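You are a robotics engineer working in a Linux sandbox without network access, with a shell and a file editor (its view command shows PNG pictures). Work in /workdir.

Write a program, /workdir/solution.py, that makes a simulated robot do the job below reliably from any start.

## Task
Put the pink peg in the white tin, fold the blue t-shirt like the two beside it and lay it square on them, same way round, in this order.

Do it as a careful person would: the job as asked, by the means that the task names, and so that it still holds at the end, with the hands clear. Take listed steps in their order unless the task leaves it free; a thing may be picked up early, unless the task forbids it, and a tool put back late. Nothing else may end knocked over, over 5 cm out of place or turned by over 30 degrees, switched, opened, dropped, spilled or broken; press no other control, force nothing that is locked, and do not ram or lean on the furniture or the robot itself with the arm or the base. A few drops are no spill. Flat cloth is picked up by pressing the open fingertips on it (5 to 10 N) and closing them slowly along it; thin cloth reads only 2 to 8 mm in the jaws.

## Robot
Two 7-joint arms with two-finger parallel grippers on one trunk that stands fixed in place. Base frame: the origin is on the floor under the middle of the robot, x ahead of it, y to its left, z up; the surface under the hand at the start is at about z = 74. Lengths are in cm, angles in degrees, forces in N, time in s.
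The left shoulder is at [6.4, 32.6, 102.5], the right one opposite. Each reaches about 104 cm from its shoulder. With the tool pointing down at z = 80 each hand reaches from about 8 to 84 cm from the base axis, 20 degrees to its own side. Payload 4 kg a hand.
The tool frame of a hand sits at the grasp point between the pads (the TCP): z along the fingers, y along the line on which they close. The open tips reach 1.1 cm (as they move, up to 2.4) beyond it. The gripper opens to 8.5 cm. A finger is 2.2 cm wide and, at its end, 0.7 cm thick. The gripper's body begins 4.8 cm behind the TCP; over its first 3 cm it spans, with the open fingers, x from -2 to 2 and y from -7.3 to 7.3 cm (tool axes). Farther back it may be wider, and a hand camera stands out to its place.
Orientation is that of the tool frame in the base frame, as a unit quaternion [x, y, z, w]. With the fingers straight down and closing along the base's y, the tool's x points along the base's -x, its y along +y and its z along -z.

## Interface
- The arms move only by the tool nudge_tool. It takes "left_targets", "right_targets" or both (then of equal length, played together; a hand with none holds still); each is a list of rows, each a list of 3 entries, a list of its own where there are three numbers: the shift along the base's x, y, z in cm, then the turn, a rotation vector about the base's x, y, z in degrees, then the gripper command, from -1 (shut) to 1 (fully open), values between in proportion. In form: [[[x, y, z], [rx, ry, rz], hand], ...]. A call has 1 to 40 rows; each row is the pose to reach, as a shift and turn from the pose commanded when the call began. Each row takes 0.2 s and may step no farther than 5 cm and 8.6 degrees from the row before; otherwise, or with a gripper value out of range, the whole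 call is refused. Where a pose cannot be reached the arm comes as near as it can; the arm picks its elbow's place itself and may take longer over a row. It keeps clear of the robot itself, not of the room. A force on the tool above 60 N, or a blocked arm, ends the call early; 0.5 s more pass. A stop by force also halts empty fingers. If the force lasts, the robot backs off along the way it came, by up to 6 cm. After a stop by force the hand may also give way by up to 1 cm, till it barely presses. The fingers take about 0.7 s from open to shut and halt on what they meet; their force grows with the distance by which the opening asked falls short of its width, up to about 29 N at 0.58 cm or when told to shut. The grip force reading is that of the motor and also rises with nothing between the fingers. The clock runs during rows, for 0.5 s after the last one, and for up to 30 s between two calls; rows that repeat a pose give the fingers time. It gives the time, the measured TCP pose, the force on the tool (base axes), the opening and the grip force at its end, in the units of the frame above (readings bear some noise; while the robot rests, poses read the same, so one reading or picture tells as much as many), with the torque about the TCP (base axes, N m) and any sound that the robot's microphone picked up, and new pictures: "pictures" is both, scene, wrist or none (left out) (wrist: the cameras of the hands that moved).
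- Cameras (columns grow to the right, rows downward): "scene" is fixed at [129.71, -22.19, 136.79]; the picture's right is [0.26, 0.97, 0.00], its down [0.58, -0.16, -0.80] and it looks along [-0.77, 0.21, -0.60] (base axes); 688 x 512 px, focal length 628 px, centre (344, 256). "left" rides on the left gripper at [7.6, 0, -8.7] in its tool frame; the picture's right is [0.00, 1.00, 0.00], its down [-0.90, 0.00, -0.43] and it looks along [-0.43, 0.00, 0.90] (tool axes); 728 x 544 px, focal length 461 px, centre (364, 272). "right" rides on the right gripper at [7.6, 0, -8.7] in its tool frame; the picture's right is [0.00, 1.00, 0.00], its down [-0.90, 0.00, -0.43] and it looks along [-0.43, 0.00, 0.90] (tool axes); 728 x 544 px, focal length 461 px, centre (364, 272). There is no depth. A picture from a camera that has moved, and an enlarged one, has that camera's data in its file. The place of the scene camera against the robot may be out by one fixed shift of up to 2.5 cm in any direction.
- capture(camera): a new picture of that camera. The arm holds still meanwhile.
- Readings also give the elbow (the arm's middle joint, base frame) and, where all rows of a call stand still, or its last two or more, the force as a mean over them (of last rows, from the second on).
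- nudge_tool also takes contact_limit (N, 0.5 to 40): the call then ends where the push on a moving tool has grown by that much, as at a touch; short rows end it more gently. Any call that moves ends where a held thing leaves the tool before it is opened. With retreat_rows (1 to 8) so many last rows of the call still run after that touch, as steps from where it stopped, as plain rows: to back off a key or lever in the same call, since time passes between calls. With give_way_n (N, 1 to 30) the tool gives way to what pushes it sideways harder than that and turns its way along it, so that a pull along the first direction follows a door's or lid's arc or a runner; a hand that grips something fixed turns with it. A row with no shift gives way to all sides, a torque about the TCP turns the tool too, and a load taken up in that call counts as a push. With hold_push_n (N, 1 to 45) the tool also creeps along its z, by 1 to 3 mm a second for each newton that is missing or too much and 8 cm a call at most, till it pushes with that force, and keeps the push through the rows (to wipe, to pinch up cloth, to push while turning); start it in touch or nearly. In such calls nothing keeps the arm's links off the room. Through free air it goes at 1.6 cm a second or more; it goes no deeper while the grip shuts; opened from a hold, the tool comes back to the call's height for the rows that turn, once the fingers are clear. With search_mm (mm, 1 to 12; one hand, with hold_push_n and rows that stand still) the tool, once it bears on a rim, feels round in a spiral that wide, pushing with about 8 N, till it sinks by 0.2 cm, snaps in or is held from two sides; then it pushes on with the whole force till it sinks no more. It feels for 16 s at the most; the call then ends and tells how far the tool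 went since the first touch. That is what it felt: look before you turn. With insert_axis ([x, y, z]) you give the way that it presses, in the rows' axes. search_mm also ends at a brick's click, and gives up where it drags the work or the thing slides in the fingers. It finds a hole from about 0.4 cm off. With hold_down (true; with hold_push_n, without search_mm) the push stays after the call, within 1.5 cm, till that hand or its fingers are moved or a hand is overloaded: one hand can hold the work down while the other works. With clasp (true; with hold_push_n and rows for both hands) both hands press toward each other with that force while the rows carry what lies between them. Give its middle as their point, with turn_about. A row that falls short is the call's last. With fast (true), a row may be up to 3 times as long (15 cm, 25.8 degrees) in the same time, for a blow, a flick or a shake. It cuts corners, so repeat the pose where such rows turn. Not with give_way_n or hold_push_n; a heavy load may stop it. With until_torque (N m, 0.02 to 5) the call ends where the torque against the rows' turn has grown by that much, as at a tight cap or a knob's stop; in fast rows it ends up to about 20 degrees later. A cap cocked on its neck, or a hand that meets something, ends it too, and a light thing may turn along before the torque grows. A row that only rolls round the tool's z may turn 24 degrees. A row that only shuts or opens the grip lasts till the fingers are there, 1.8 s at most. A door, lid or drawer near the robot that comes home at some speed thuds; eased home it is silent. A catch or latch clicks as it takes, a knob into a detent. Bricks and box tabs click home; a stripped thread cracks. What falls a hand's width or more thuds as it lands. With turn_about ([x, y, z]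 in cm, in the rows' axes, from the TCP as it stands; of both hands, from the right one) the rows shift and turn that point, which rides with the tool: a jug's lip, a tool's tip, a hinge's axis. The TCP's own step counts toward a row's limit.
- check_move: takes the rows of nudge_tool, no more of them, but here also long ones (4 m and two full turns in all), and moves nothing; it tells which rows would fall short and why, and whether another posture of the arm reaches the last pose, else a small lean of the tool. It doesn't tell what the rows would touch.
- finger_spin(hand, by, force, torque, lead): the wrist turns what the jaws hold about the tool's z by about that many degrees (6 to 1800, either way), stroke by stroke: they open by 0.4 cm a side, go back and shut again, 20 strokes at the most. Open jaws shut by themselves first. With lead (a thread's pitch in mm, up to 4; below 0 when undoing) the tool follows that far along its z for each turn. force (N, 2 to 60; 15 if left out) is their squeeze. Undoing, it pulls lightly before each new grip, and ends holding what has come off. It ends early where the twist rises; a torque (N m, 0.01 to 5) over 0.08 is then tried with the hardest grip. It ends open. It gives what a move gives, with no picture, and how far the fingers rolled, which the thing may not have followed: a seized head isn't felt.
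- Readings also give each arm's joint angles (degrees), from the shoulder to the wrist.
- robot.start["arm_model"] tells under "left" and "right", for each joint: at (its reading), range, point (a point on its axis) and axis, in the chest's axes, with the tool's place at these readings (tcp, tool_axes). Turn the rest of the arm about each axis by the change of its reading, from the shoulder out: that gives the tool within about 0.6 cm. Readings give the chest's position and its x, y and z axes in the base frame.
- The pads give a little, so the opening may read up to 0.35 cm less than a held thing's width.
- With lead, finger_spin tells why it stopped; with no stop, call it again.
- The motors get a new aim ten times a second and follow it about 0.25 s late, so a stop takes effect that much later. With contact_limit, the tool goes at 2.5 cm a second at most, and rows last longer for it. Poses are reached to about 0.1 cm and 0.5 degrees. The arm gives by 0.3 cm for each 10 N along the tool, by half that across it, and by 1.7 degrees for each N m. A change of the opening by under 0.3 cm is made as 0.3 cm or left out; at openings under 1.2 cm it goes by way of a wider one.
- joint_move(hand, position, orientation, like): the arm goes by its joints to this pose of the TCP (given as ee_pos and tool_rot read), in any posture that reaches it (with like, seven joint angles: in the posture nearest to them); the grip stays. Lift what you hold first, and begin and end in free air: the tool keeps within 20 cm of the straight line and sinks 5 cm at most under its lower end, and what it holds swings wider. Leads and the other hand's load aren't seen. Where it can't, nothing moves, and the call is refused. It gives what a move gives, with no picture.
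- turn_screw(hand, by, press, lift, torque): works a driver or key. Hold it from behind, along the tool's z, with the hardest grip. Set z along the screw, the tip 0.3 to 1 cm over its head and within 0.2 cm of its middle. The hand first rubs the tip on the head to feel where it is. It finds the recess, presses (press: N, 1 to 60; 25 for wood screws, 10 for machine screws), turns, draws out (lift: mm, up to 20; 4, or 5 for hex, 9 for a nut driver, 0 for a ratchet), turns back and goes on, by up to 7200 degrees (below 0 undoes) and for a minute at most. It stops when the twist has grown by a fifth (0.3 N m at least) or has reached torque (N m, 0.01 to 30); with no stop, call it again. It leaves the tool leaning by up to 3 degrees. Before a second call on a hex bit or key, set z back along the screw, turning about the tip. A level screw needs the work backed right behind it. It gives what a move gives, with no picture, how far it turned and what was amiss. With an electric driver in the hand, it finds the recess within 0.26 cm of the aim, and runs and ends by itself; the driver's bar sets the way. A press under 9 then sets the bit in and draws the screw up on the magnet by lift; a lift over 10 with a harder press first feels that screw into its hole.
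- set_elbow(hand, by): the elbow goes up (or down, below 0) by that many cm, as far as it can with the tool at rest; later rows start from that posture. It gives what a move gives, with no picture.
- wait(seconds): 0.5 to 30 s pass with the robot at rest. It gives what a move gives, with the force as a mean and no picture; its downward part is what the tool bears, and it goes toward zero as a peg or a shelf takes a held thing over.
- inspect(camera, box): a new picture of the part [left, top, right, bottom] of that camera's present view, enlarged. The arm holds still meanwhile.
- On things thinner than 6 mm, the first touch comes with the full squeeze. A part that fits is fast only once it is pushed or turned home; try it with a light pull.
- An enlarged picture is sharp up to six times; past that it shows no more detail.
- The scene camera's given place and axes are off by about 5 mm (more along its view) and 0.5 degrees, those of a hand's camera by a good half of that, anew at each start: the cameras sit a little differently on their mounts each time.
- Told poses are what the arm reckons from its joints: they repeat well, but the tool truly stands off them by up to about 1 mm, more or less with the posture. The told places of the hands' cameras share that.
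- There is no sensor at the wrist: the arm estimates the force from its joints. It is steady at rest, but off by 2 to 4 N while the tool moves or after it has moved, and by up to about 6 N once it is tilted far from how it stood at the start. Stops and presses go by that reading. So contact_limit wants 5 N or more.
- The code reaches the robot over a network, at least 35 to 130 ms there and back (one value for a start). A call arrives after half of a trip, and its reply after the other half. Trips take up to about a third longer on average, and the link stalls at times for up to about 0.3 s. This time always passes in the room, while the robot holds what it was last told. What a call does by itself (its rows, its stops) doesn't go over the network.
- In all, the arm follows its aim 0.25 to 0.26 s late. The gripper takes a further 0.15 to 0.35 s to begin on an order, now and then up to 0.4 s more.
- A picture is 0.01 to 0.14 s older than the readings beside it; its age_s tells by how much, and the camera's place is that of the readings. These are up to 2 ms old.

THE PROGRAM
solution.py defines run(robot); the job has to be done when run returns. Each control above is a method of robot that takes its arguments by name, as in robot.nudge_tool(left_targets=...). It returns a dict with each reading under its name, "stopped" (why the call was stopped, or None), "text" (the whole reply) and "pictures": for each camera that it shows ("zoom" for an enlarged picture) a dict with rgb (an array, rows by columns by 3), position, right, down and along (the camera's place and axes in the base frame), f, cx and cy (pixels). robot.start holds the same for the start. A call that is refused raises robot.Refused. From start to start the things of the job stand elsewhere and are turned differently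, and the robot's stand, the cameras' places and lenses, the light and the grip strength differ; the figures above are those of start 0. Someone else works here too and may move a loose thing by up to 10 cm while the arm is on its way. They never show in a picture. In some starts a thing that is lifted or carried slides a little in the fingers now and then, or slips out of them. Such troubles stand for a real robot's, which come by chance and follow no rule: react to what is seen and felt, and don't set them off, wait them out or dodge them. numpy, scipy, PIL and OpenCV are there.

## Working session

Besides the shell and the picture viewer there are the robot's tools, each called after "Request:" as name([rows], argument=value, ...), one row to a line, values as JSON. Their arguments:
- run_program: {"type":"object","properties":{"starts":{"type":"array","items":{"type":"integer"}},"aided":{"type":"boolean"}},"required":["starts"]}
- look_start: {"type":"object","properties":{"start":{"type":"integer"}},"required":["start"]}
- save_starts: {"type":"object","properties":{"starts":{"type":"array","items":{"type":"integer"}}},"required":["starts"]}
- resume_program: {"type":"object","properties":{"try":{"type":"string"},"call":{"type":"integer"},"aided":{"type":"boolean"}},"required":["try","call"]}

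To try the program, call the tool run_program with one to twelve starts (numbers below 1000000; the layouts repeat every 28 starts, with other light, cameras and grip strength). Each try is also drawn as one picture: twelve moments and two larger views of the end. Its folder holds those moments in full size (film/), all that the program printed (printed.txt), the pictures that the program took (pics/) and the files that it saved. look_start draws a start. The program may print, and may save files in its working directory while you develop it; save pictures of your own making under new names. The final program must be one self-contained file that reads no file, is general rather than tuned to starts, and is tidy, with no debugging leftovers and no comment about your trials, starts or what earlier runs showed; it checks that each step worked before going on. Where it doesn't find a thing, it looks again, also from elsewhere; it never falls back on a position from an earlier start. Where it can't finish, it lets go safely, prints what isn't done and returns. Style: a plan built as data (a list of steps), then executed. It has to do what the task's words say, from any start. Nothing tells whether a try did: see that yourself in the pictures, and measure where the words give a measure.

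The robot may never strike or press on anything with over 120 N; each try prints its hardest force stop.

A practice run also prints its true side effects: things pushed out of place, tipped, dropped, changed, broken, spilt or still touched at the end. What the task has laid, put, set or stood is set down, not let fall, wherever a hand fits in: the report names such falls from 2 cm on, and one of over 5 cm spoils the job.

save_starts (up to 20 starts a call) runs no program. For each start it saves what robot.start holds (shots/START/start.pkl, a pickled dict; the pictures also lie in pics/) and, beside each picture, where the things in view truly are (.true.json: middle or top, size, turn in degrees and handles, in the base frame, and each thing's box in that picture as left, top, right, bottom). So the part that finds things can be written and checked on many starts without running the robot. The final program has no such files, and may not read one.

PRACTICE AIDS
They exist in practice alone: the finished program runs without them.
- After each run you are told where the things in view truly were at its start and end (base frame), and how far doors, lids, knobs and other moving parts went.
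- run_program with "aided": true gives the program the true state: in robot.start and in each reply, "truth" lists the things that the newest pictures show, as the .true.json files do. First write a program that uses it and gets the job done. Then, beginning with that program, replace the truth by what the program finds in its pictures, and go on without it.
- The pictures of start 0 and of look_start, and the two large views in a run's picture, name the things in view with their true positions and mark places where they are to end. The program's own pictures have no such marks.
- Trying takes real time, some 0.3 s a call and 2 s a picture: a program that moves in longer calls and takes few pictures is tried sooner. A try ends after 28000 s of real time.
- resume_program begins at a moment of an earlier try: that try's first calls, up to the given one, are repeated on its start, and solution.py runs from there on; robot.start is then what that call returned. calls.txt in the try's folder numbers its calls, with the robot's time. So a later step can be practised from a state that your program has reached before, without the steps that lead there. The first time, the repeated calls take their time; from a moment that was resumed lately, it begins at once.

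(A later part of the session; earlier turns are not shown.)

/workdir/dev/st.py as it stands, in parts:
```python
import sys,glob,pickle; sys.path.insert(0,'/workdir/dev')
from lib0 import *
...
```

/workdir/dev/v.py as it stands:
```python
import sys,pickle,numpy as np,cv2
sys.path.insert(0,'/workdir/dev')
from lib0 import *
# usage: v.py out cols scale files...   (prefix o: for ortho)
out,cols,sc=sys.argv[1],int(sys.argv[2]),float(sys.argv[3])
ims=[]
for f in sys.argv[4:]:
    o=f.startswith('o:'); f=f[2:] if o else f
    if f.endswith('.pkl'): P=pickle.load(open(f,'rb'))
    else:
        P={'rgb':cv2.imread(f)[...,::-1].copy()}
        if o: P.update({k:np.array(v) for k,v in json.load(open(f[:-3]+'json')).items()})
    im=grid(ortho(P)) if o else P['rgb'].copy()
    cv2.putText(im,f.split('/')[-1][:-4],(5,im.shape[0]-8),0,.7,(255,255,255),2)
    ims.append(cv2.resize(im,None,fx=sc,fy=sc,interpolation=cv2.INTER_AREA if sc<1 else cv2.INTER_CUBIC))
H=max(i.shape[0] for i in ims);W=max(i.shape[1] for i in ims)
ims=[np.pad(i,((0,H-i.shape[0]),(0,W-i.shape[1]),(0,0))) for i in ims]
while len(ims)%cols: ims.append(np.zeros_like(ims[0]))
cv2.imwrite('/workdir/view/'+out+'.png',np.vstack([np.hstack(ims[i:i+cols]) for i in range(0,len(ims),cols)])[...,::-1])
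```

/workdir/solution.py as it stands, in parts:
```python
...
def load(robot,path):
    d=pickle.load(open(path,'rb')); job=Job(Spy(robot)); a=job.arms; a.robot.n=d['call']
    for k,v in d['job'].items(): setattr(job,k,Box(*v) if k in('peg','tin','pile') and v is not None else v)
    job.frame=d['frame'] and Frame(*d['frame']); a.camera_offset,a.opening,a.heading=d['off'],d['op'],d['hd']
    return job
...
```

Request:
run_program(starts=[109,111,134,114,122,133,115,142,178,162,112,113], aided=true)

```text
start 109: the program ran to its end; ended at 284 s after 141 calls; force stops 0; side effects: none; picture: runs/029_start109/film.png
truly, at the start (base frame, cm): pink peg middle [47.6, 28.5, 74.7], turned -136.0 degrees; pelota tin top [77.2, -34.5, 74.4], turned -90.0 degrees; blue t-shirt middle [68.6, 1.8, 75.0], its own corners (two of the hem, then the upper outer ends) [[60.2, 13.9, 74.2], [52.2, -7.3, 74.2], [77.1, -20.0, 74.3], [66.9, 19.9, 74.1]], the middle of its top edge [84.9, 5.3, 74.2], 58% lying open; folded red t-shirt middle [55.6, -32.6, 77.1], turned -86.0 degrees; folded yellow t-shirt middle [56.8, -32.0, 75.0], turned -89.0 degrees; wing nut middle [48.5, 46.3, 75.2], turned -90.0 degrees; wing nut middle [54.0, 46.3, 75.2], turned -90.0 degrees; wing nut middle [59.5, 46.3, 75.2], turned -90.0 degrees; buffer middle [42.9, 46.7, 74.6], turned -90.0 degrees; buffer middle [37.7, 46.7, 74.6], turned -90.0 degrees; buffer middle [32.5, 46.7, 74.6], turned -90.0 degrees; white tin middle [77.2, -34.5, 75.5], turned -90.0 degrees
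truly, at the end (base frame, cm): pink peg middle [77.3, -34.7, 75.1], turned -91.0 degrees; pelota tin top [77.2, -34.5, 74.4], turned -90.0 degrees; blue t-shirt middle [54.9, -31.8, 79.4], its own corners (two of the hem, then the upper outer ends) [[63.0, -28.3, 79.1], [63.4, -33.6, 78.7], [56.4, -25.3, 80.2], [56.5, -30.4, 78.9]], the middle of its top edge [65.2, -31.5, 78.3], 25% lying open; wing nut middle [48.5, 46.3, 75.2], turned -90.0 degrees; wing nut middle [54.0, 46.3, 75.2], turned -90.0 degrees; buffer middle [42.9, 46.7, 74.6], turned -90.0 degrees; buffer middle [37.7, 46.7, 74.6], turned -90.0 degrees; wing nut middle [59.5, 46.3, 75.2], turned -90.0 degrees; buffer middle [32.5, 46.7, 74.6], turned -90.0 degrees; bearing ring middle [37.5, 59.0, 75.0], turned -90.0 degrees; drum head middle [57.5, 60.0, 75.1], turned -90.0 degrees; folded red t-shirt middle [55.6, -32.6, 77.1], turned -86.0 degrees; folded yellow t-shirt middle [56.8, -32.0, 75.0], turned -89.0 degrees
Setback: the fingers did not close on the peg
Done: the peg is in the tin and the folded t-shirt lies on the pile.

start 111: the program ran to its end; ended at 269 s after 127 calls; force stops 0; side effects: none; picture: runs/029_start111/film.png
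truly, at the start (base frame, cm): pink peg middle [42.3, 33.9, 74.7], turned 159.0 degrees; pelota tin top [72.2, -34.5, 74.4], turned -90.0 degrees; blue t-shirt middle [56.2, 4.0, 75.0], its own corners (two of the hem, then the upper outer ends) [[50.6, 17.6, 74.2], [38.2, -1.4, 74.2], [59.8, -19.1, 74.3], [58.3, 22.0, 74.1]], the middle of its top edge [72.8, 4.0, 74.2], 58% lying open; folded red t-shirt middle [51.0, -31.9, 77.1], turned -100.0 degrees; folded yellow t-shirt middle [52.0, -32.1, 75.0], turned -103.0 degrees; wing nut middle [49.0, 46.3, 75.2], turned -90.0 degrees; wing nut middle [54.5, 46.3, 75.2], turned -90.0 degrees; wing nut middle [43.5, 46.3, 75.2], turned -90.0 degrees; buffer middle [37.9, 46.7, 74.6], turned -90.0 degrees; white tin middle [72.2, -34.5, 75.5], turned -90.0 degrees; buffer middle [32.7, 46.7, 74.6], turned -90.0 degrees; buffer middle [27.5, 46.7, 74.6], turned -90.0 degrees
truly, at the end (base frame, cm): pink peg middle [71.9, -33.9, 75.1], turned -90.0 degrees; pelota tin top [72.2, -34.5, 74.4], turned -90.0 degrees; blue t-shirt middle [50.3, -31.5, 79.3], its own corners (two of the hem, then the upper outer ends) [[59.1, -29.3, 78.9], [57.1, -34.0, 78.6], [52.7, -26.6, 79.9], [53.3, -36.0, 79.7]], the middle of its top edge [60.8, -32.5, 78.3], 27% lying open; wing nut middle [49.0, 46.3, 75.2], turned -90.0 degrees; wing nut middle [43.5, 46.3, 75.2], turned -90.0 degrees; wing nut middle [54.5, 46.3, 75.2], turned -90.0 degrees; buffer middle [37.9, 46.7, 74.6], turned -90.0 degrees; buffer middle [32.7, 46.7, 74.6], turned -90.0 degrees; buffer middle [27.5, 46.7, 74.6], turned -90.0 degrees; bearing ring middle [32.5, 59.0, 75.0], turned -90.0 degrees; folded red t-shirt middle [51.0, -31.9, 77.1], turned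 -100.0 degrees; folded yellow t-shirt middle [52.0, -32.1, 75.0], turned -103.0 degrees
Done: the peg is in the tin and the folded t-shirt lies on the pile.

start 134: the program ran to its end; ended at 256 s after 127 calls; force stops 0; side effects: none; picture: runs/029_start134/film.png
truly, at the start (base frame, cm): pink peg middle [57.7, 34.3, 74.7], turned 83.0 degrees; pelota tin top [67.2, -24.5, 74.4], turned -90.0 degrees; blue t-shirt middle [48.8, 12.8, 75.0], its own corners (two of the hem, then the upper outer ends) [[39.7, 24.3, 74.2], [33.1, 2.7, 74.2], [58.7, -8.4, 74.3], [46.0, 30.7, 74.1]], the middle of its top edge [64.9, 17.3, 74.2], 58% lying open; folded red t-shirt middle [46.7, -27.9, 77.1], turned -91.0 degrees; folded yellow t-shirt middle [47.7, -27.7, 75.0], turned -94.0 degrees; white tin middle [67.2, -24.5, 75.5], turned -90.0 degrees; wing nut middle [49.5, 56.3, 75.2], turned -90.0 degrees; wing nut middle [44.0, 56.3, 75.2], turned -90.0 degrees; wing nut middle [38.5, 56.3, 75.2], turned -90.0 degrees
truly, at the end (base frame, cm): pink peg middle [66.9, -24.5, 75.1], turned 90.0 degrees; pelota tin top [67.2, -24.5, 74.4], turned -90.0 degrees; blue t-shirt middle [46.0, -27.6, 79.4], its own corners (two of the hem, then the upper outer ends) [[56.0, -22.7, 78.8], [53.7, -30.6, 78.9], [49.0, -22.9, 81.1], [49.2, -30.2, 79.3]], the middle of its top edge [56.0, -28.0, 78.3], 26% lying open; wing nut middle [49.5, 56.3, 75.2], turned -90.0 degrees; wing nut middle [44.0, 56.3, 75.2], turned -90.0 degrees; wing nut middle [38.5, 56.3, 75.2], turned -90.0 degrees; buffer middle [32.9, 56.7, 74.6], turned -90.0 degrees; buffer middle [27.7, 56.7, 74.6], turned -90.0 degrees; folded red t-shirt middle [46.7, -27.9,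 77.1], turned -91.0 degrees; buffer middle [22.5, 56.7, 74.6], turned -90.0 degrees; folded yellow t-shirt middle [47.7, -27.7, 75.0], turned -94.0 degrees
Done: the peg is in the tin and the folded t-shirt lies on the pile.

start 114: the program ran to its end; ended at 270 s after 129 calls; force stops 0; side effects: none; picture: runs/029_start114/film.png
truly, at the start (base frame, cm): pink peg middle [65.0, 33.4, 74.7], turned -32.0 degrees; pelota tin top [77.2, -29.5, 74.4], turned -90.0 degrees; blue t-shirt middle [68.9, 7.6, 75.0], its own corners (two of the hem, then the upper outer ends) [[61.0, 20.0, 74.2], [52.1, -0.8, 74.2], [76.5, -14.6, 74.3], [67.9, 25.7, 74.1]], the middle of its top edge [85.3, 10.4, 74.2], 58% lying open; folded red t-shirt middle [55.6, -27.5, 77.1], turned -86.0 degrees; folded yellow t-shirt middle [56.8, -26.8, 75.0], turned -88.0 degrees; wing nut middle [48.5, 51.3, 75.2], turned -90.0 degrees; buffer middle [42.9, 51.7, 74.6], turned -90.0 degrees; wing nut middle [54.0, 51.3, 75.2], turned -90.0 degrees; buffer middle [37.7, 51.7, 74.6], turned -90.0 degrees; wing nut middle [59.5, 51.3, 75.2], turned -90.0 degrees
truly, at the end (base frame, cm): pink peg middle [76.8, -29.5, 75.1], turned 91.0 degrees; pelota tin top [77.2, -29.5, 74.4], turned -90.0 degrees; blue t-shirt middle [54.5, -27.3, 79.4], its own corners (two of the hem, then the upper outer ends) [[62.3, -24.9, 79.1], [62.8, -28.8, 78.8], [54.3, -20.6, 80.2], [57.0, -31.8, 79.3]], the middle of its top edge [65.0, -26.3, 78.3], 26% lying open; folded red t-shirt middle [55.6, -27.5, 77.1], turned -86.0 degrees; folded yellow t-shirt middle [56.8, -26.8, 75.0], turned -88.0 degrees
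Done: the peg is in the tin and the folded t-shirt lies on the pile.

start 122: the program ran to its end; ended at 258 s after 127 calls; force stops 0; side effects: none; picture: runs/029_start122/film.png
truly, at the start (base frame, cm): pink peg middle [49.7, 26.2, 74.7], turned 93.0 degrees; pelota tin top [77.2, -29.5, 74.4], turned -90.0 degrees; blue t-shirt middle [59.8, 6.2, 75.0], its own corners (two of the hem, then the upper outer ends) [[51.5, 18.4, 74.2], [43.3, -2.7, 74.2], [68.1, -15.7, 74.3], [58.3, 24.3, 74.1]], the middle of its top edge [76.1, 9.5, 74.2], 58% lying open; folded red t-shirt middle [56.0, -31.0, 77.1], turned -77.0 degrees; folded yellow t-shirt middle [57.0, -29.7, 75.0], turned -80.0 degrees; white tin middle [77.2, -29.5, 75.5], turned -90.0 degrees; wing nut middle [48.5, 51.3, 75.2], turned -90.0 degrees; wing nut middle [54.0, 51.3, 75.2], turned -90.0 degrees; buffer middle [42.9, 51.7, 74.6], turned -90.0 degrees; wing nut middle [59.5, 51.3, 75.2], turned -90.0 degrees
truly, at the end (base frame, cm): pink peg middle [77.2, -29.5, 75.1], turned -89.0 degrees; pelota tin top [77.2, -29.5, 74.4], turned -90.0 degrees; blue t-shirt middle [55.6, -30.6, 79.4], its own corners (two of the hem, then the upper outer ends) [[64.1, -27.8, 78.8], [63.3, -31.5, 78.8], [57.1, -24.9, 80.5], [58.1, -36.0, 79.1]], the middle of its top edge [65.6, -27.8, 78.3], 25% lying open; folded red t-shirt middle [56.0, -31.0, 77.1], turned -77.0 degrees; folded yellow t-shirt middle [57.0, -29.7, 75.0], turned -80.0 degrees
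Done: the peg is in the tin and the folded t-shirt lies on the pile.

start 133: the program ran to its end; ended at 265 s after 127 calls; force stops 0; side effects: none; picture: runs/029_start133/film.png
truly, at the start (base frame, cm): pink peg middle [56.2, 29.8, 74.7], turned -163.0 degrees; pelota tin top [77.2, -34.5, 74.4], turned -90.0 degrees; blue t-shirt middle [64.1, 1.5, 75.0], its own corners (two of the hem, then the upper outer ends) [[56.5, 14.1, 74.2], [47.2, -6.5, 74.2], [71.2, -20.8, 74.3], [63.5, 19.7, 74.1]], the middle of its top edge [80.6, 4.0, 74.2], 58% lying open; folded red t-shirt middle [55.3, -35.6, 77.1], turned -85.0 degrees; folded yellow t-shirt middle [56.5, -34.8, 75.0], turned -88.0 degrees; wing nut middle [48.5, 46.3, 75.2], turned -90.0 degrees; wing nut middle [54.0, 46.3, 75.2], turned -90.0 degrees; buffer middle [42.9, 46.7, 74.6], turned -90.0 degrees; wing nut middle [59.5, 46.3, 75.2], turned -90.0 degrees; buffer middle [37.7, 46.7, 74.6], turned -90.0 degrees; buffer middle [32.5, 46.7, 74.6], turned -90.0 degrees; white tin middle [77.2, -34.5, 75.5], turned -90.0 degrees
truly, at the end (base frame, cm): pink peg middle [77.1, -34.5, 75.1], turned -89.0 degrees; pelota tin top [77.2, -34.5, 74.4], turned -90.0 degrees; blue t-shirt middle [54.6, -36.0, 79.4], its own corners (two of the hem, then the upper outer ends) [[63.2, -32.3, 78.8], [62.6, -34.8, 78.6], [55.3, -30.7, 80.5], [55.2, -38.2, 78.9]], the middle of its top edge [64.7, -35.1, 78.3], 25% lying open; wing nut middle [48.5, 46.3, 75.2], turned -90.0 degrees; wing nut middle [54.0, 46.3, 75.2], turned -90.0 degrees; buffer middle [42.9, 46.7, 74.6], turned -90.0 degrees; buffer middle [37.7, 46.7, 74.6], turned -90.0 degrees; wing nut middle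 [59.5, 46.3, 75.2], turned -90.0 degrees; buffer middle [32.5, 46.7, 74.6], turned -90.0 degrees; bearing ring middle [37.5, 59.0, 75.0], turned -90.0 degrees; drum head middle [57.5, 60.0, 75.1], turned -90.0 degrees; folded red t-shirt middle [55.3, -35.6, 77.1], turned -85.0 degrees; folded yellow t-shirt middle [56.5, -34.8, 75.0], turned -88.0 degrees
Done: the peg is in the tin and the folded t-shirt lies on the pile.

start 115: the program ran to its end; ended at 258 s after 129 calls; force stops 0; side effects: none; picture: runs/029_start115/film.png
truly, at the start (base frame, cm): pink peg middle [52.5, 28.1, 74.7], turned -41.0 degrees; pelota tin top [77.2, -29.5, 74.4], turned -90.0 degrees; blue t-shirt middle [68.5, 10.0, 75.0], its own corners (two of the hem, then the upper outer ends) [[60.7, 22.5, 74.2], [51.7, 1.7, 74.2], [75.9, -12.2, 74.3], [67.7, 28.1, 74.1]], the middle of its top edge [84.9, 12.7, 74.2], 58% lying open; folded red t-shirt middle [55.1, -28.2, 77.1], turned -91.0 degrees; folded yellow t-shirt middle [56.1, -28.0, 75.0], turned -94.0 degrees; white tin middle [77.2, -29.5, 75.5], turned -90.0 degrees
truly, at the end (base frame, cm): pink peg middle [77.0, -29.7, 75.1], turned 91.0 degrees; pelota tin top [77.2, -29.5, 74.4], turned -90.0 degrees; blue t-shirt middle [53.3, -26.7, 79.7], its own corners (two of the hem, then the upper outer ends) [[61.8, -25.9, 78.3], [55.9, -21.5, 78.6], [57.2, -22.3, 80.9], [56.3, -26.8, 80.0]], the middle of its top edge [64.0, -29.2, 78.3], 25% lying open; folded red t-shirt middle [55.1, -28.2, 77.1], turned -91.0 degrees; folded yellow t-shirt middle [56.1, -28.0, 75.0], turned -94.0 degrees
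Done: the peg is in the tin and the folded t-shirt lies on the pile.

start 142: the program ran to its end; ended at 253 s after 129 calls; force stops 0; side effects: none; picture: runs/029_start142/film.png
truly, at the start (base frame, cm): pink peg middle [65.0, 33.4, 74.7], turned -32.0 degrees; pelota tin top [77.2, -29.5, 74.4], turned -90.0 degrees; blue t-shirt middle [68.9, 7.6, 75.0], its own corners (two of the hem, then the upper outer ends) [[61.0, 20.1, 74.2], [52.1, -0.8, 74.2], [76.5, -14.5, 74.3], [67.9, 25.8, 74.1]], the middle of its top edge [85.3, 10.4, 74.2], 58% lying open; folded red t-shirt middle [55.6, -27.5, 77.1], turned -86.0 degrees; folded yellow t-shirt middle [56.8, -26.8, 75.0], turned -88.0 degrees; wing nut middle [48.5, 51.3, 75.2], turned -90.0 degrees; buffer middle [42.9, 51.7, 74.6], turned -90.0 degrees; wing nut middle [54.0, 51.3, 75.2], turned -90.0 degrees; buffer middle [37.7, 51.7, 74.6], turned -90.0 degrees; wing nut middle [59.5, 51.3, 75.2], turned -90.0 degrees; buffer middle [32.5, 51.7, 74.6], turned -90.0 degrees; white tin middle [77.2, -29.5, 75.5], turned -90.0 degrees
truly, at the end (base frame, cm): pink peg middle [77.2, -29.6, 75.1], turned 90.0 degrees; pelota tin top [77.2, -29.5, 74.4], turned -90.0 degrees; blue t-shirt middle [54.8, -27.1, 79.4], its own corners (two of the hem, then the upper outer ends) [[63.4, -24.6, 78.9], [62.4, -29.4, 78.8], [57.4, -21.5, 80.0], [54.5, -24.1, 79.1]], the middle of its top edge [64.9, -27.2, 78.3], 25% lying open; buffer middle [32.5, 51.7, 74.6], turned -90.0 degrees; folded red t-shirt middle [55.6, -27.5, 77.1], turned -86.0 degrees; folded yellow t-shirt middle [56.8, -26.8, 75.0], turned -88.0 degrees
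Done: the peg is in the tin and the folded t-shirt lies on the pile.

start 178: the program ran to its end; ended at 263 s after 127 calls; force stops 0; side effects: none; picture: runs/029_start178/film.png
truly, at the start (base frame, cm): pink peg middle [49.7, 26.2, 74.7], turned 93.0 degrees; pelota tin top [77.2, -29.5, 74.4], turned -90.0 degrees; blue t-shirt middle [59.8, 6.2, 75.0], its own corners (two of the hem, then the upper outer ends) [[51.5, 18.4, 74.2], [43.3, -2.7, 74.2], [68.1, -15.7, 74.3], [58.3, 24.3, 74.1]], the middle of its top edge [76.1, 9.5, 74.2], 58% lying open; folded red t-shirt middle [56.0, -31.0, 77.1], turned -77.0 degrees; folded yellow t-shirt middle [57.0, -29.7, 75.0], turned -80.0 degrees; white tin middle [77.2, -29.5, 75.5], turned -90.0 degrees
truly, at the end (base frame, cm): pink peg middle [77.1, -29.5, 75.1], turned -91.0 degrees; pelota tin top [77.2, -29.5, 74.4], turned -90.0 degrees; blue t-shirt middle [55.5, -31.6, 79.4], its own corners (two of the hem, then the upper outer ends) [[64.3, -30.2, 79.2], [63.3, -31.2, 78.7], [55.4, -25.7, 80.1], [52.2, -29.6, 79.1]], the middle of its top edge [65.6, -28.9, 78.3], 25% lying open; folded red t-shirt middle [56.0, -30.9, 77.1], turned -77.0 degrees; folded yellow t-shirt middle [57.0, -29.7, 75.0], turned -80.0 degrees
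Done: the peg is in the tin and the folded t-shirt lies on the pile.

start 162: the program ran to its end; ended at 262 s after 127 calls; force stops 0; side effects: none; picture: runs/029_start162/film.png
truly, at the start (base frame, cm): pink peg middle [57.7, 34.3, 74.7], turned 83.0 degrees; pelota tin top [67.2, -24.5, 74.4], turned -90.0 degrees; blue t-shirt middle [48.8, 12.8, 75.0], its own corners (two of the hem, then the upper outer ends) [[39.7, 24.3, 74.2], [33.1, 2.7, 74.2], [58.7, -8.4, 74.3], [45.9, 30.8, 74.1]], the middle of its top edge [64.9, 17.4, 74.2], 58% lying open; folded red t-shirt middle [46.7, -27.9, 77.1], turned -91.0 degrees; folded yellow t-shirt middle [47.7, -27.7, 75.0], turned -94.0 degrees; white tin middle [67.2, -24.5, 75.5], turned -90.0 degrees; wing nut middle [49.5, 56.3, 75.2], turned -90.0 degrees; wing nut middle [44.0, 56.3, 75.2], turned -90.0 degrees; wing nut middle [38.5, 56.3, 75.2], turned -90.0 degrees; buffer middle [32.9, 56.7, 74.6], turned -90.0 degrees
truly, at the end (base frame, cm): pink peg middle [67.1, -24.3, 75.1], turned 90.0 degrees; pelota tin top [67.2, -24.5, 74.4], turned -90.0 degrees; blue t-shirt middle [45.4, -26.9, 79.4], its own corners (two of the hem, then the upper outer ends) [[53.8, -27.4, 78.9], [53.3, -30.8, 78.7], [46.3, -21.9, 80.5], [45.9, -30.6, 78.7]], the middle of its top edge [56.0, -26.2, 78.5], 26% lying open; wing nut middle [49.5, 56.3, 75.2], turned -90.0 degrees; wing nut middle [44.0, 56.3, 75.2], turned -90.0 degrees; wing nut middle [38.5, 56.3, 75.2], turned -90.0 degrees; buffer middle [32.9, 56.7, 74.6], turned -90.0 degrees; buffer middle [27.7, 56.7, 74.6], turned -90.0 degrees; folded red t-shirt middle [46.7, -27.9, 77.1], turned -91.0 degrees; buffer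 middle [22.5, 56.7, 74.6], turned -90.0 degrees; folded yellow t-shirt middle [47.7, -27.7, 75.0], turned -94.0 degrees
Done: the peg is in the tin and the folded t-shirt lies on the pile.

start 112: the program ran to its end; ended at 265 s after 129 calls; force stops 0; side effects: none; picture: runs/029_start112/film.png
truly, at the start (base frame, cm): pink peg middle [51.6, 33.5, 74.7], turned -164.0 degrees; pelota tin top [77.2, -29.5, 74.4], turned -90.0 degrees; blue t-shirt middle [68.8, 7.7, 75.0], its own corners (two of the hem, then the upper outer ends) [[61.5, 20.6, 74.2], [51.6, 0.2, 74.2], [75.3, -14.8, 74.3], [68.7, 25.9, 74.1]], the middle of its top edge [85.3, 9.8, 74.2], 58% lying open; wing nut middle [54.0, 51.3, 75.2], turned -90.0 degrees; folded red t-shirt middle [54.2, -27.7, 77.1], turned -91.0 degrees; wing nut middle [59.5, 51.3, 75.2], turned -90.0 degrees; wing nut middle [48.5, 51.3, 75.2], turned -90.0 degrees; folded yellow t-shirt middle [55.2, -27.5, 75.0], turned -94.0 degrees; drum head middle [57.5, 65.0, 75.1], turned -90.0 degrees; white tin middle [77.2, -29.5, 75.5], turned -90.0 degrees
truly, at the end (base frame, cm): pink peg middle [77.2, -29.2, 75.1], turned -89.0 degrees; pelota tin top [77.2, -29.5, 74.4], turned -90.0 degrees; blue t-shirt middle [53.6, -27.9, 79.4], its own corners (two of the hem, then the upper outer ends) [[61.9, -23.8, 78.9], [60.5, -30.6, 78.6], [56.8, -23.3, 80.6], [55.0, -26.8, 78.8]], the middle of its top edge [63.5, -26.7, 78.5], 26% lying open; wing nut middle [48.5, 51.3, 75.2], turned -90.0 degrees; wing nut middle [54.0, 51.3, 75.2], turned -90.0 degrees; wing nut middle [59.5, 51.3, 75.2], turned -90.0 degrees; folded red t-shirt middle [54.2, -27.7, 77.1], turned -91.0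 degrees; folded yellow t-shirt middle [55.2, -27.5, 75.0], turned -94.0 degrees
Done: the peg is in the tin and the folded t-shirt lies on the pile.

start 113: the program ran to its end; ended at 265 s after 132 calls; force stops 0; side effects: none; picture: runs/029_start113/film.png
truly, at the start (base frame, cm): pink peg middle [61.0, 29.7, 74.7], turned 101.0 degrees; pelota tin top [77.2, -34.5, 74.4], turned -90.0 degrees; blue t-shirt middle [61.4, 8.1, 75.0], its own corners (two of the hem, then the upper outer ends) [[52.8, 20.1, 74.2], [45.2, -1.2, 74.2], [70.3, -13.5, 74.3], [59.4, 26.2, 74.1]], the middle of its top edge [77.7, 11.9, 74.2], 58% lying open; folded red t-shirt middle [54.1, -35.2, 77.1], turned -90.0 degrees; folded yellow t-shirt middle [55.1, -34.9, 75.0], turned -92.0 degrees; buffer middle [42.9, 46.7, 74.6], turned -90.0 degrees; buffer middle [37.7, 46.7, 74.6], turned -90.0 degrees; wing nut middle [48.5, 46.3, 75.2], turned -90.0 degrees; white tin middle [77.2, -34.5, 75.5], turned -90.0 degrees; buffer middle [32.5, 46.7, 74.6], turned -90.0 degrees; wing nut middle [54.0, 46.3, 75.2], turned -90.0 degrees
truly, at the end (base frame, cm): pink peg middle [76.8, -34.5, 75.1], turned -91.0 degrees; pelota tin top [77.2, -34.5, 74.4], turned -90.0 degrees; blue t-shirt middle [52.8, -35.2, 79.4], its own corners (two of the hem, then the upper outer ends) [[61.1, -29.4, 78.3], [59.4, -38.5, 78.7], [53.4, -29.7, 81.1], [53.9, -37.0, 79.1]], the middle of its top edge [62.2, -35.3, 78.8], 27% lying open; wing nut middle [48.5, 46.3, 75.2], turned -90.0 degrees; wing nut middle [54.0, 46.3, 75.2], turned -90.0 degrees; buffer middle [42.9, 46.7, 74.6], turned -90.0 degrees; buffer middle [37.7, 46.7, 74.6], turned -90.0 degrees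; wing nut middle [59.5, 46.3, 75.2], turned -90.0 degrees; buffer middle [32.5, 46.7, 74.6], turned -90.0 degrees; bearing ring middle [37.5, 59.0, 75.0], turned -90.0 degrees; drum head middle [57.5, 60.0, 75.1], turned -90.0 degrees; folded red t-shirt middle [54.1, -35.2, 77.1], turned -90.0 degrees; folded yellow t-shirt middle [55.1, -34.9, 75.0], turned -92.0 degrees
Done: the peg is in the tin and the folded t-shirt lies on the pile.
```

```bash
cd /workdir && python dev/sm.py 029 | grep -v 'c1 \|c2 \|^ *$' | cut -c1-200;  RES=.11 python dev/st.py 029 3 && cp view/a.png view/b.png; sed -i "s/_c5_/_k5_/" dev/st.py; RES=.103 python dev/st.py 029 4; python -c "
import cv2,numpy as np
I=[cv2.imread(f'view/{n}.png') for n in 'ba']; W=max(i.shape[1] for i in I)
cv2.imwrite('view/a.png',np.vstack([np.pad(i,((0,0),(0,W-i.shape[1]),(0,0))) for i in I]))"
```

```text
# 109 {HALF_FOLD_ARC=0.3, HALF_FOLD_SHORT=-0.4}
   ! VAR  SHORT': -0.4}
   !! p1 SETBACK Setback('the fingers did not close on the peg')
   c3 [0.43, 0.37] z77.7 width [18.4 18.6] head 104.9 v -9.4 9.4 u -2.5 19.9 
   bites 8.0 8.0 held [[1.5, 6.7], [1.5, -6.7]] c4 [0.96, 0.99] z81.3 edges [-0.5 0.6 0.8 -0.4] 
   z81.3 edges [-0.6 0.5 0.8 -0.4] 
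   TRUE centre [-0.6, -0.8] neck [9.7, -0.4] corners [[-10.0, -9.6], [-10.1, 8.1], [10.3, 7.0], [10.0, -9.1]] zc 79.4
# 111 {HALF_FOLD_ARC=0.3, HALF_FOLD_SHORT=-0.4}
   ! VAR  SHORT': -0.4}
   c3 [0.27, 0.39] z78.2 width [17.9 18.6] head 103.7 v -9.4 9.5 u -3.9 19.1 
   bites 7.3 8.0 held [[0.6, 6.7], [0.6, -6.4]] c4 [0.87, 0.75] z81.3 edges [-0.2 0.9 0.7 0.6] 
   z81.3 edges [-0.2 0.9 0.7 0.6] 
   TRUE centre [-0.8, -0.3] neck [9.8, -1.1] corners [[-9.6, 9.4], [10.1, 7.6], [9.0, -9.7], [-9.6, -9.8]] zc 79.3
# 112 {HALF_FOLD_ARC=0.34, HALF_FOLD_SHORT=0.2}
   ! VAR  SHORT': 0.2}
   c3 [0.36, 0.36] z78.0 width [18.9 18.9] head 101.6 v -9.6 9.8 u -2.0 20.1 
   bites 8.0 5.1 held [[1.8, 7.0], [1.8, -7.8]] c4 [0.88, 0.68] z81.3 edges [-0.2 0.1 0.5 0.8] 
   z81.3 edges [-0.2 0.1 0.5 0.8] 
   TRUE centre [-0.6, 0.2] neck [9.3, -1.2] corners [[-9.3, -9.0], [-10.0, 9.4], [8.3, 9.4], [9.5, -9.1]] zc 79.4
# 113 {HALF_FOLD_ARC=0.34, HALF_FOLD_SHORT=0.2}
   ! VAR  SHORT': 0.2}
   c3 [0.35, 0.28] z78.0 width [19.1 20.1] head 104.3 v -10.0 10.0 u -2.6 19.6 
   bites 8.0 8.0 held [[1.6, 7.1], [1.6, -7.1]] c4 [0.59, 0.66] z81.8 edges [-0.1 -0.3 0.3 2.2] 
   slide [-6.1 1.2] [ 0. -1.2] z81.8 edges [-0. -0.7 0.8 1.3] 
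   TRUE centre [-1.3, 0.0] neck [8.1, 0.1] corners [[-10.3, -9.4], [-10.4, 9.4], [8.4, 9.3], [8.9, -9.4]] zc 79.4
# 114 {HALF_FOLD_ARC=0.3, HALF_FOLD_SHORT=-0.4}
   ! VAR  SHORT': -0.4}
   c3 [0.55, 0.32] z78.0 width [17.4 18.4] head 102.4 v -9.2 9.4 u -2.2 19.7 
   bites 7.9 7.3 held [[1.1, 6.3], [1.1, -6.4]] c4 [0.72, 0.72] z81.2 edges [-0.2 0.2 0.3 0.4] 
   z81.2 edges [-0.2 0.2 0.3 0.4] 
   TRUE centre [-1.1, -0.3] neck [9.5, -0.5] corners [[-10.8, -8.3], [-9.8, 9.4], [9.1, 8.3], [8.8, -9.2]] zc 79.4
# 115 {HALF_FOLD_ARC=0.34, HALF_FOLD_SHORT=0.2}
   ! VAR  SHORT': 0.2}
   c3 [0.35, 0.45] z78.1 width [18. 18.] head 103.5 v -9.2 9.3 u -2.0 19.6 
   bites 7.1 7.3 held [[1.3, 6.8], [1.3, -6.7]] c4 [0.91, 0.63] z82.4 edges [ 0.9 -0.2 1.6 -0.4] 
   z82.4 edges [ 0.9 -0.2 1.6 -0.5] 
   TRUE centre [-1.8, -1.5] neck [8.9, 0.8] corners [[-11.6, 6.8], [9.1, 8.3], [10.0, -8.3], [-9.2, -10.2]] zc 79.7
# 122 {HALF_FOLD_ARC=0.3, HALF_FOLD_SHORT=-0.4}
   ! VAR  SHORT': -0.4}
   c3 [0.25, 0.29] z78.4 width [16.7 18.2] head 101.8 v -9.0 9.5 u -2.8 19.3 
   bites 8.0 5.1 held [[1.0, 5.8], [1.0, -6.7]] c4 [0.84, 0.8] z81.3 edges [-0.1 1.2 1.6 -0.2] 
   z81.3 edges [-0.1 1.2 1.7 -0.2] 
   TRUE centre [-0.3, -0.5] neck [10.1, -1.0] corners [[-7.9, -10.4], [-10.3, 7.6], [9.5, 7.9], [11.0, -8.2]] zc 79.4
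# 133 {HALF_FOLD_ARC=0.3, HALF_FOLD_SHORT=-0.4}
   ! VAR  SHORT': -0.4}
   c3 [0.28, 0.4] z77.9 width [17.8 18.1] head 100.6 v -9.1 9.4 u -2.4 19.5 
   bites 7.5 7.9 held [[1.2, 6.6], [1.2, -6.5]] c4 [0.72, 0.84] z81.2 edges [-0.2 0.4 0. 1.4] 
   z81.2 edges [-0.2 0.4 0. 1.4] 
   TRUE centre [-0.7, 0.3] neck [9.4, 0.3] corners [[-10.5, -7.4], [-9.0, 10.5], [10.7, 8.4], [8.4, -9.1]] zc 79.4
# 134 {HALF_FOLD_ARC=0.3, HALF_FOLD_SHORT=-0.4}
   ! VAR  SHORT': -0.4}
   c3 [0.4, 0.24] z78.9 width [18.6 19.1] head 104.4 v -9.6 10.2 u -2.3 20.2 
   bites 8.0 5.1 held [[1.7, 6.8], [1.7, -7.7]] c4 [0.88, 0.72] z81.6 edges [0.2 0.1 1.5 0.6] 
   z81.6 edges [0.1 0.2 1.6 0.6] 
   TRUE centre [-0.7, -0.3] neck [9.3, -0.1] corners [[-10.8, 8.9], [7.7, 8.9], [9.6, -9.6], [-7.9, -10.5]] zc 79.4
# 142 {HALF_FOLD_ARC=0.34, HALF_FOLD_SHORT=0.2}
   ! VAR  SHORT': 0.2}
   c3 [0.55, 0.35] z77.7 width [17.6 18.2] head 103.0 v -9.2 9.3 u -2.4 19.8 
   bites 7.9 6.7 held [[1.2, 6.3], [1.2, -6.7]] c4 [0.9, 0.86] z81.5 edges [-0.4 0.2 0.6 0.1] 
   z81.5 edges [-0.4 0.2 0.6 0.1] 
   TRUE centre [-0.8, -0.5] neck [9.3, 0.3] corners [[-9.4, -9.7], [-10.0, 8.8], [9.0, 8.6], [10.2, -8.1]] zc 79.4
# 162 {HALF_FOLD_ARC=0.34, HALF_FOLD_SHORT=0.2}
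   ! VAR  SHORT': 0.2}
   c3 [0.32, 0.24] z78.1 width [17.3 18.6] head 100.5 v -9.6 9.6 u -2.6 19.6 
   bites 8.0 8.0 held [[1.0, 6.1], [1.0, -6.1]] c4 [0.68, 0.76] z81.4 edges [0.2 0.1 1.1 0. ] 
   z81.4 edges [0.2 0.1 1.1 0.1] 
   TRUE centre [-1.3, -1.0] neck [9.3, -1.9] corners [[-10.9, -9.5], [-10.4, 8.2], [9.1, 7.5], [9.1, -9.3]] zc 79.4
# 178 {HALF_FOLD_ARC=0.34, HALF_FOLD_SHORT=0.2}
   ! VAR  SHORT': 0.2}
   c3 [0.35, 0.35] z78.3 width [16.4 18.9] head 100.7 v -9.5 9.8 u -2.3 20.2 
   bites 8.0 6.1 held [[0.9, 5.7], [0.9, -6.3]] c4 [0.67, 0.72] z81.8 edges [-0.6 0.8 0.1 1.2] 
   z81.8 edges [-0.6 0.8 0.1 1.2] 
   TRUE centre [-0.6, 0.6] neck [9.8, 0.2] corners [[-9.1, -9.2], [-10.2, 9.4], [9.2, 8.8], [10.6, -6.5]] zc 79.4
```

View /workdir/view/a.png

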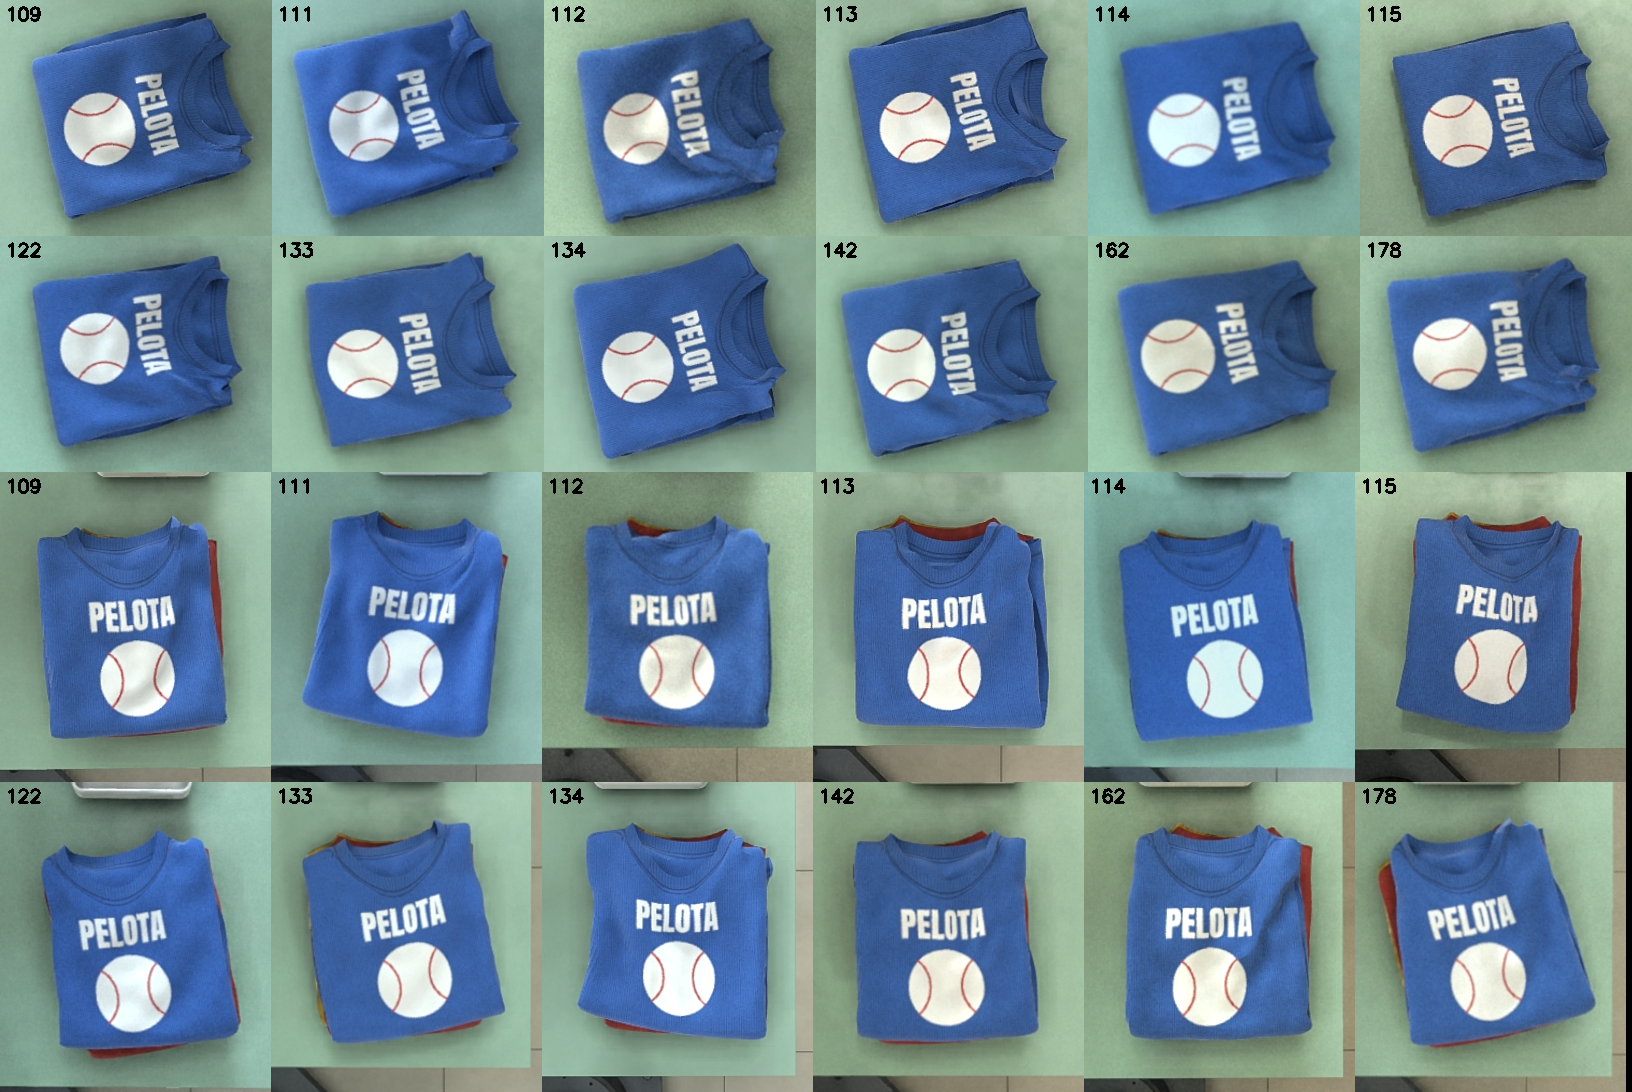

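```bash
cd /workdir && sed -n '/== k3/,$p' runs/029_start115/log.txt | grep -v ' mv \| jm ' | cut -c1-330 | head -24; grep 'M[12]' runs/029_start115/log.txt; python dev/v.py out 3 .72 runs/029_start115/[01]*_c4_*.pkl runs/029_start115/[01]*_k2_*.pkl; python dev/ov.py 029
```

```text
== k3 folded_in_half
102 shot 102_k3_right.pkl
   truth {'centre': [57.2, 1.5, 75.4], 'corners': [[46.4, 8.8, 76.2], [50.3, -10.3, 74.4], [67.8, -6.6, 74.2], [63.6, 12.7, 76.2]], 'top_z': 78.1, 'own_corners': [[61.7, -7.3, 75.1], [56.5, -8.7, 74.7], [63.3, 0.6, 76.6], [59.7, -0.8, 75.0]], 'lies_open': 0.26, 'neck': [58.6, -8.8, 74.7]}
M2 width [18. 18.] head 103.5 v -9.2 9.3 u -2.0 19.6
STATE k3 call 102
== c4 lay_on_pile
104 shot 104_c4_right.pkl
    find_pile [54.89, -28.16, 0.12, 21.43, 17.46]
M4 bites 7.1 7.3
M4 held [[1.3, 6.8], [1.3, -6.7]]
108 shot 108_c4_left.pkl
109 shot 109_c4_right.pkl
114 shot 114_c4_left.pkl
116 shot 116_c4_left.pkl
== k4 lies_on_pile
127 shot 127_k4_right.pkl
   truth {'centre': [53.3, -26.7, 79.7], 'corners': [[43.4, -34.8, 78.8], [64.1, -36.7, 79.1], [65.2, -20.1, 79.6], [46.1, -17.8, 80.3]], 'top_z': 82.4, 'own_corners': [[61.8, -25.9, 78.3], [55.9, -21.5, 78.6], [57.2, -22.3, 80.9], [56.3, -26.8, 80.0]], 'lies_open': 0.25, 'neck': [64.0, -29.2, 78.3]}
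M5 edges [ 0.9 -0.2  1.6 -0.4]
STATE k4 call 127
== c5 square_up
== k5 lies_square
129 shot 129_k5_right.pkl
   truth {'centre': [53.3, -26.7, 79.7], 'corners': [[43.4, -34.8, 78.8], [64.1, -36.7, 79.1], [65.2, -20.1, 79.6], [46.1, -17.8, 80.3]], 'top_z': 82.4, 'own_corners': [[61.8, -25.9, 78.3], [55.9, -21.5, 78.6], [57.2, -22.3, 80.9], [56.3, -26.8, 80.0]], 'lies_open': 0.25, 'neck': [64.0, -29.2, 78.3]}
M5 edges [ 0.9 -0.2  1.6 -0.5]
M1 hem [-0.8 24.9] tip [30.8 33.8] top 42.2 line 102.8
M2 width [17.9 18. ] head 102.1 v -9.2 9.3 u -1.9 42.2
M2 width [18. 18.] head 103.5 v -9.2 9.3 u -2.0 19.6
```

View /workdir/view/out.png

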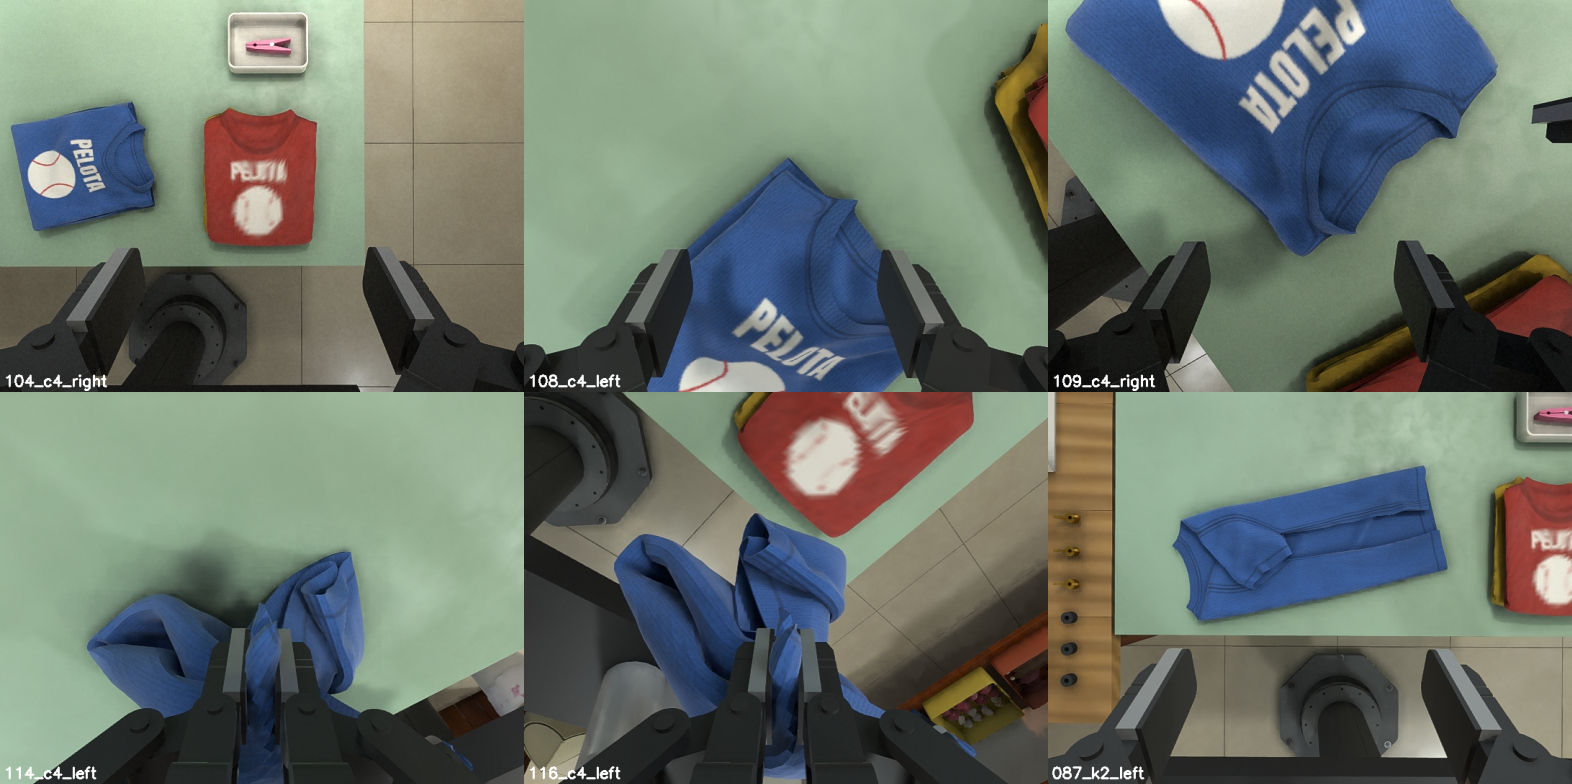

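```bash
cd /workdir && cat > dev/lift.py <<'E'
import sys,glob,pickle,re; sys.path.insert(0,'/workdir/dev'); sys.path.insert(0,'/workdir')
from lib0 import *
import solution as S
k=int(sys.argv[1]); ims=[]
for R in sorted(sum([glob.glob(f'/workdir/runs/{r}*') for r in sys.argv[2:]],[])):
    fs=sorted(glob.glob(R+'/[01]*_c4_left.pkl'))
    if len(fs)<=abs(k)-(k<0): continue
    P=pickle.load(open(fs[k],'rb')); im=cv2.resize(P['rgb'][60:500,60:700],None,fx=.42,fy=.42,interpolation=cv2.INTER_AREA)
    cv2.putText(im,R.split('/')[-1].replace('_start',' '),(5,16),0,.5,(0,0,0),2); ims.append(im)
while len(ims)%6: ims.append(ims[0]*0)
cv2.imwrite('/workdir/view/b.png',np.vstack([np.hstack(ims[i:i+6]) for i in range(0,len(ims),6)])[...,::-1])
E
python dev/lift.py -2 029 024
```

```text
(no output)
```

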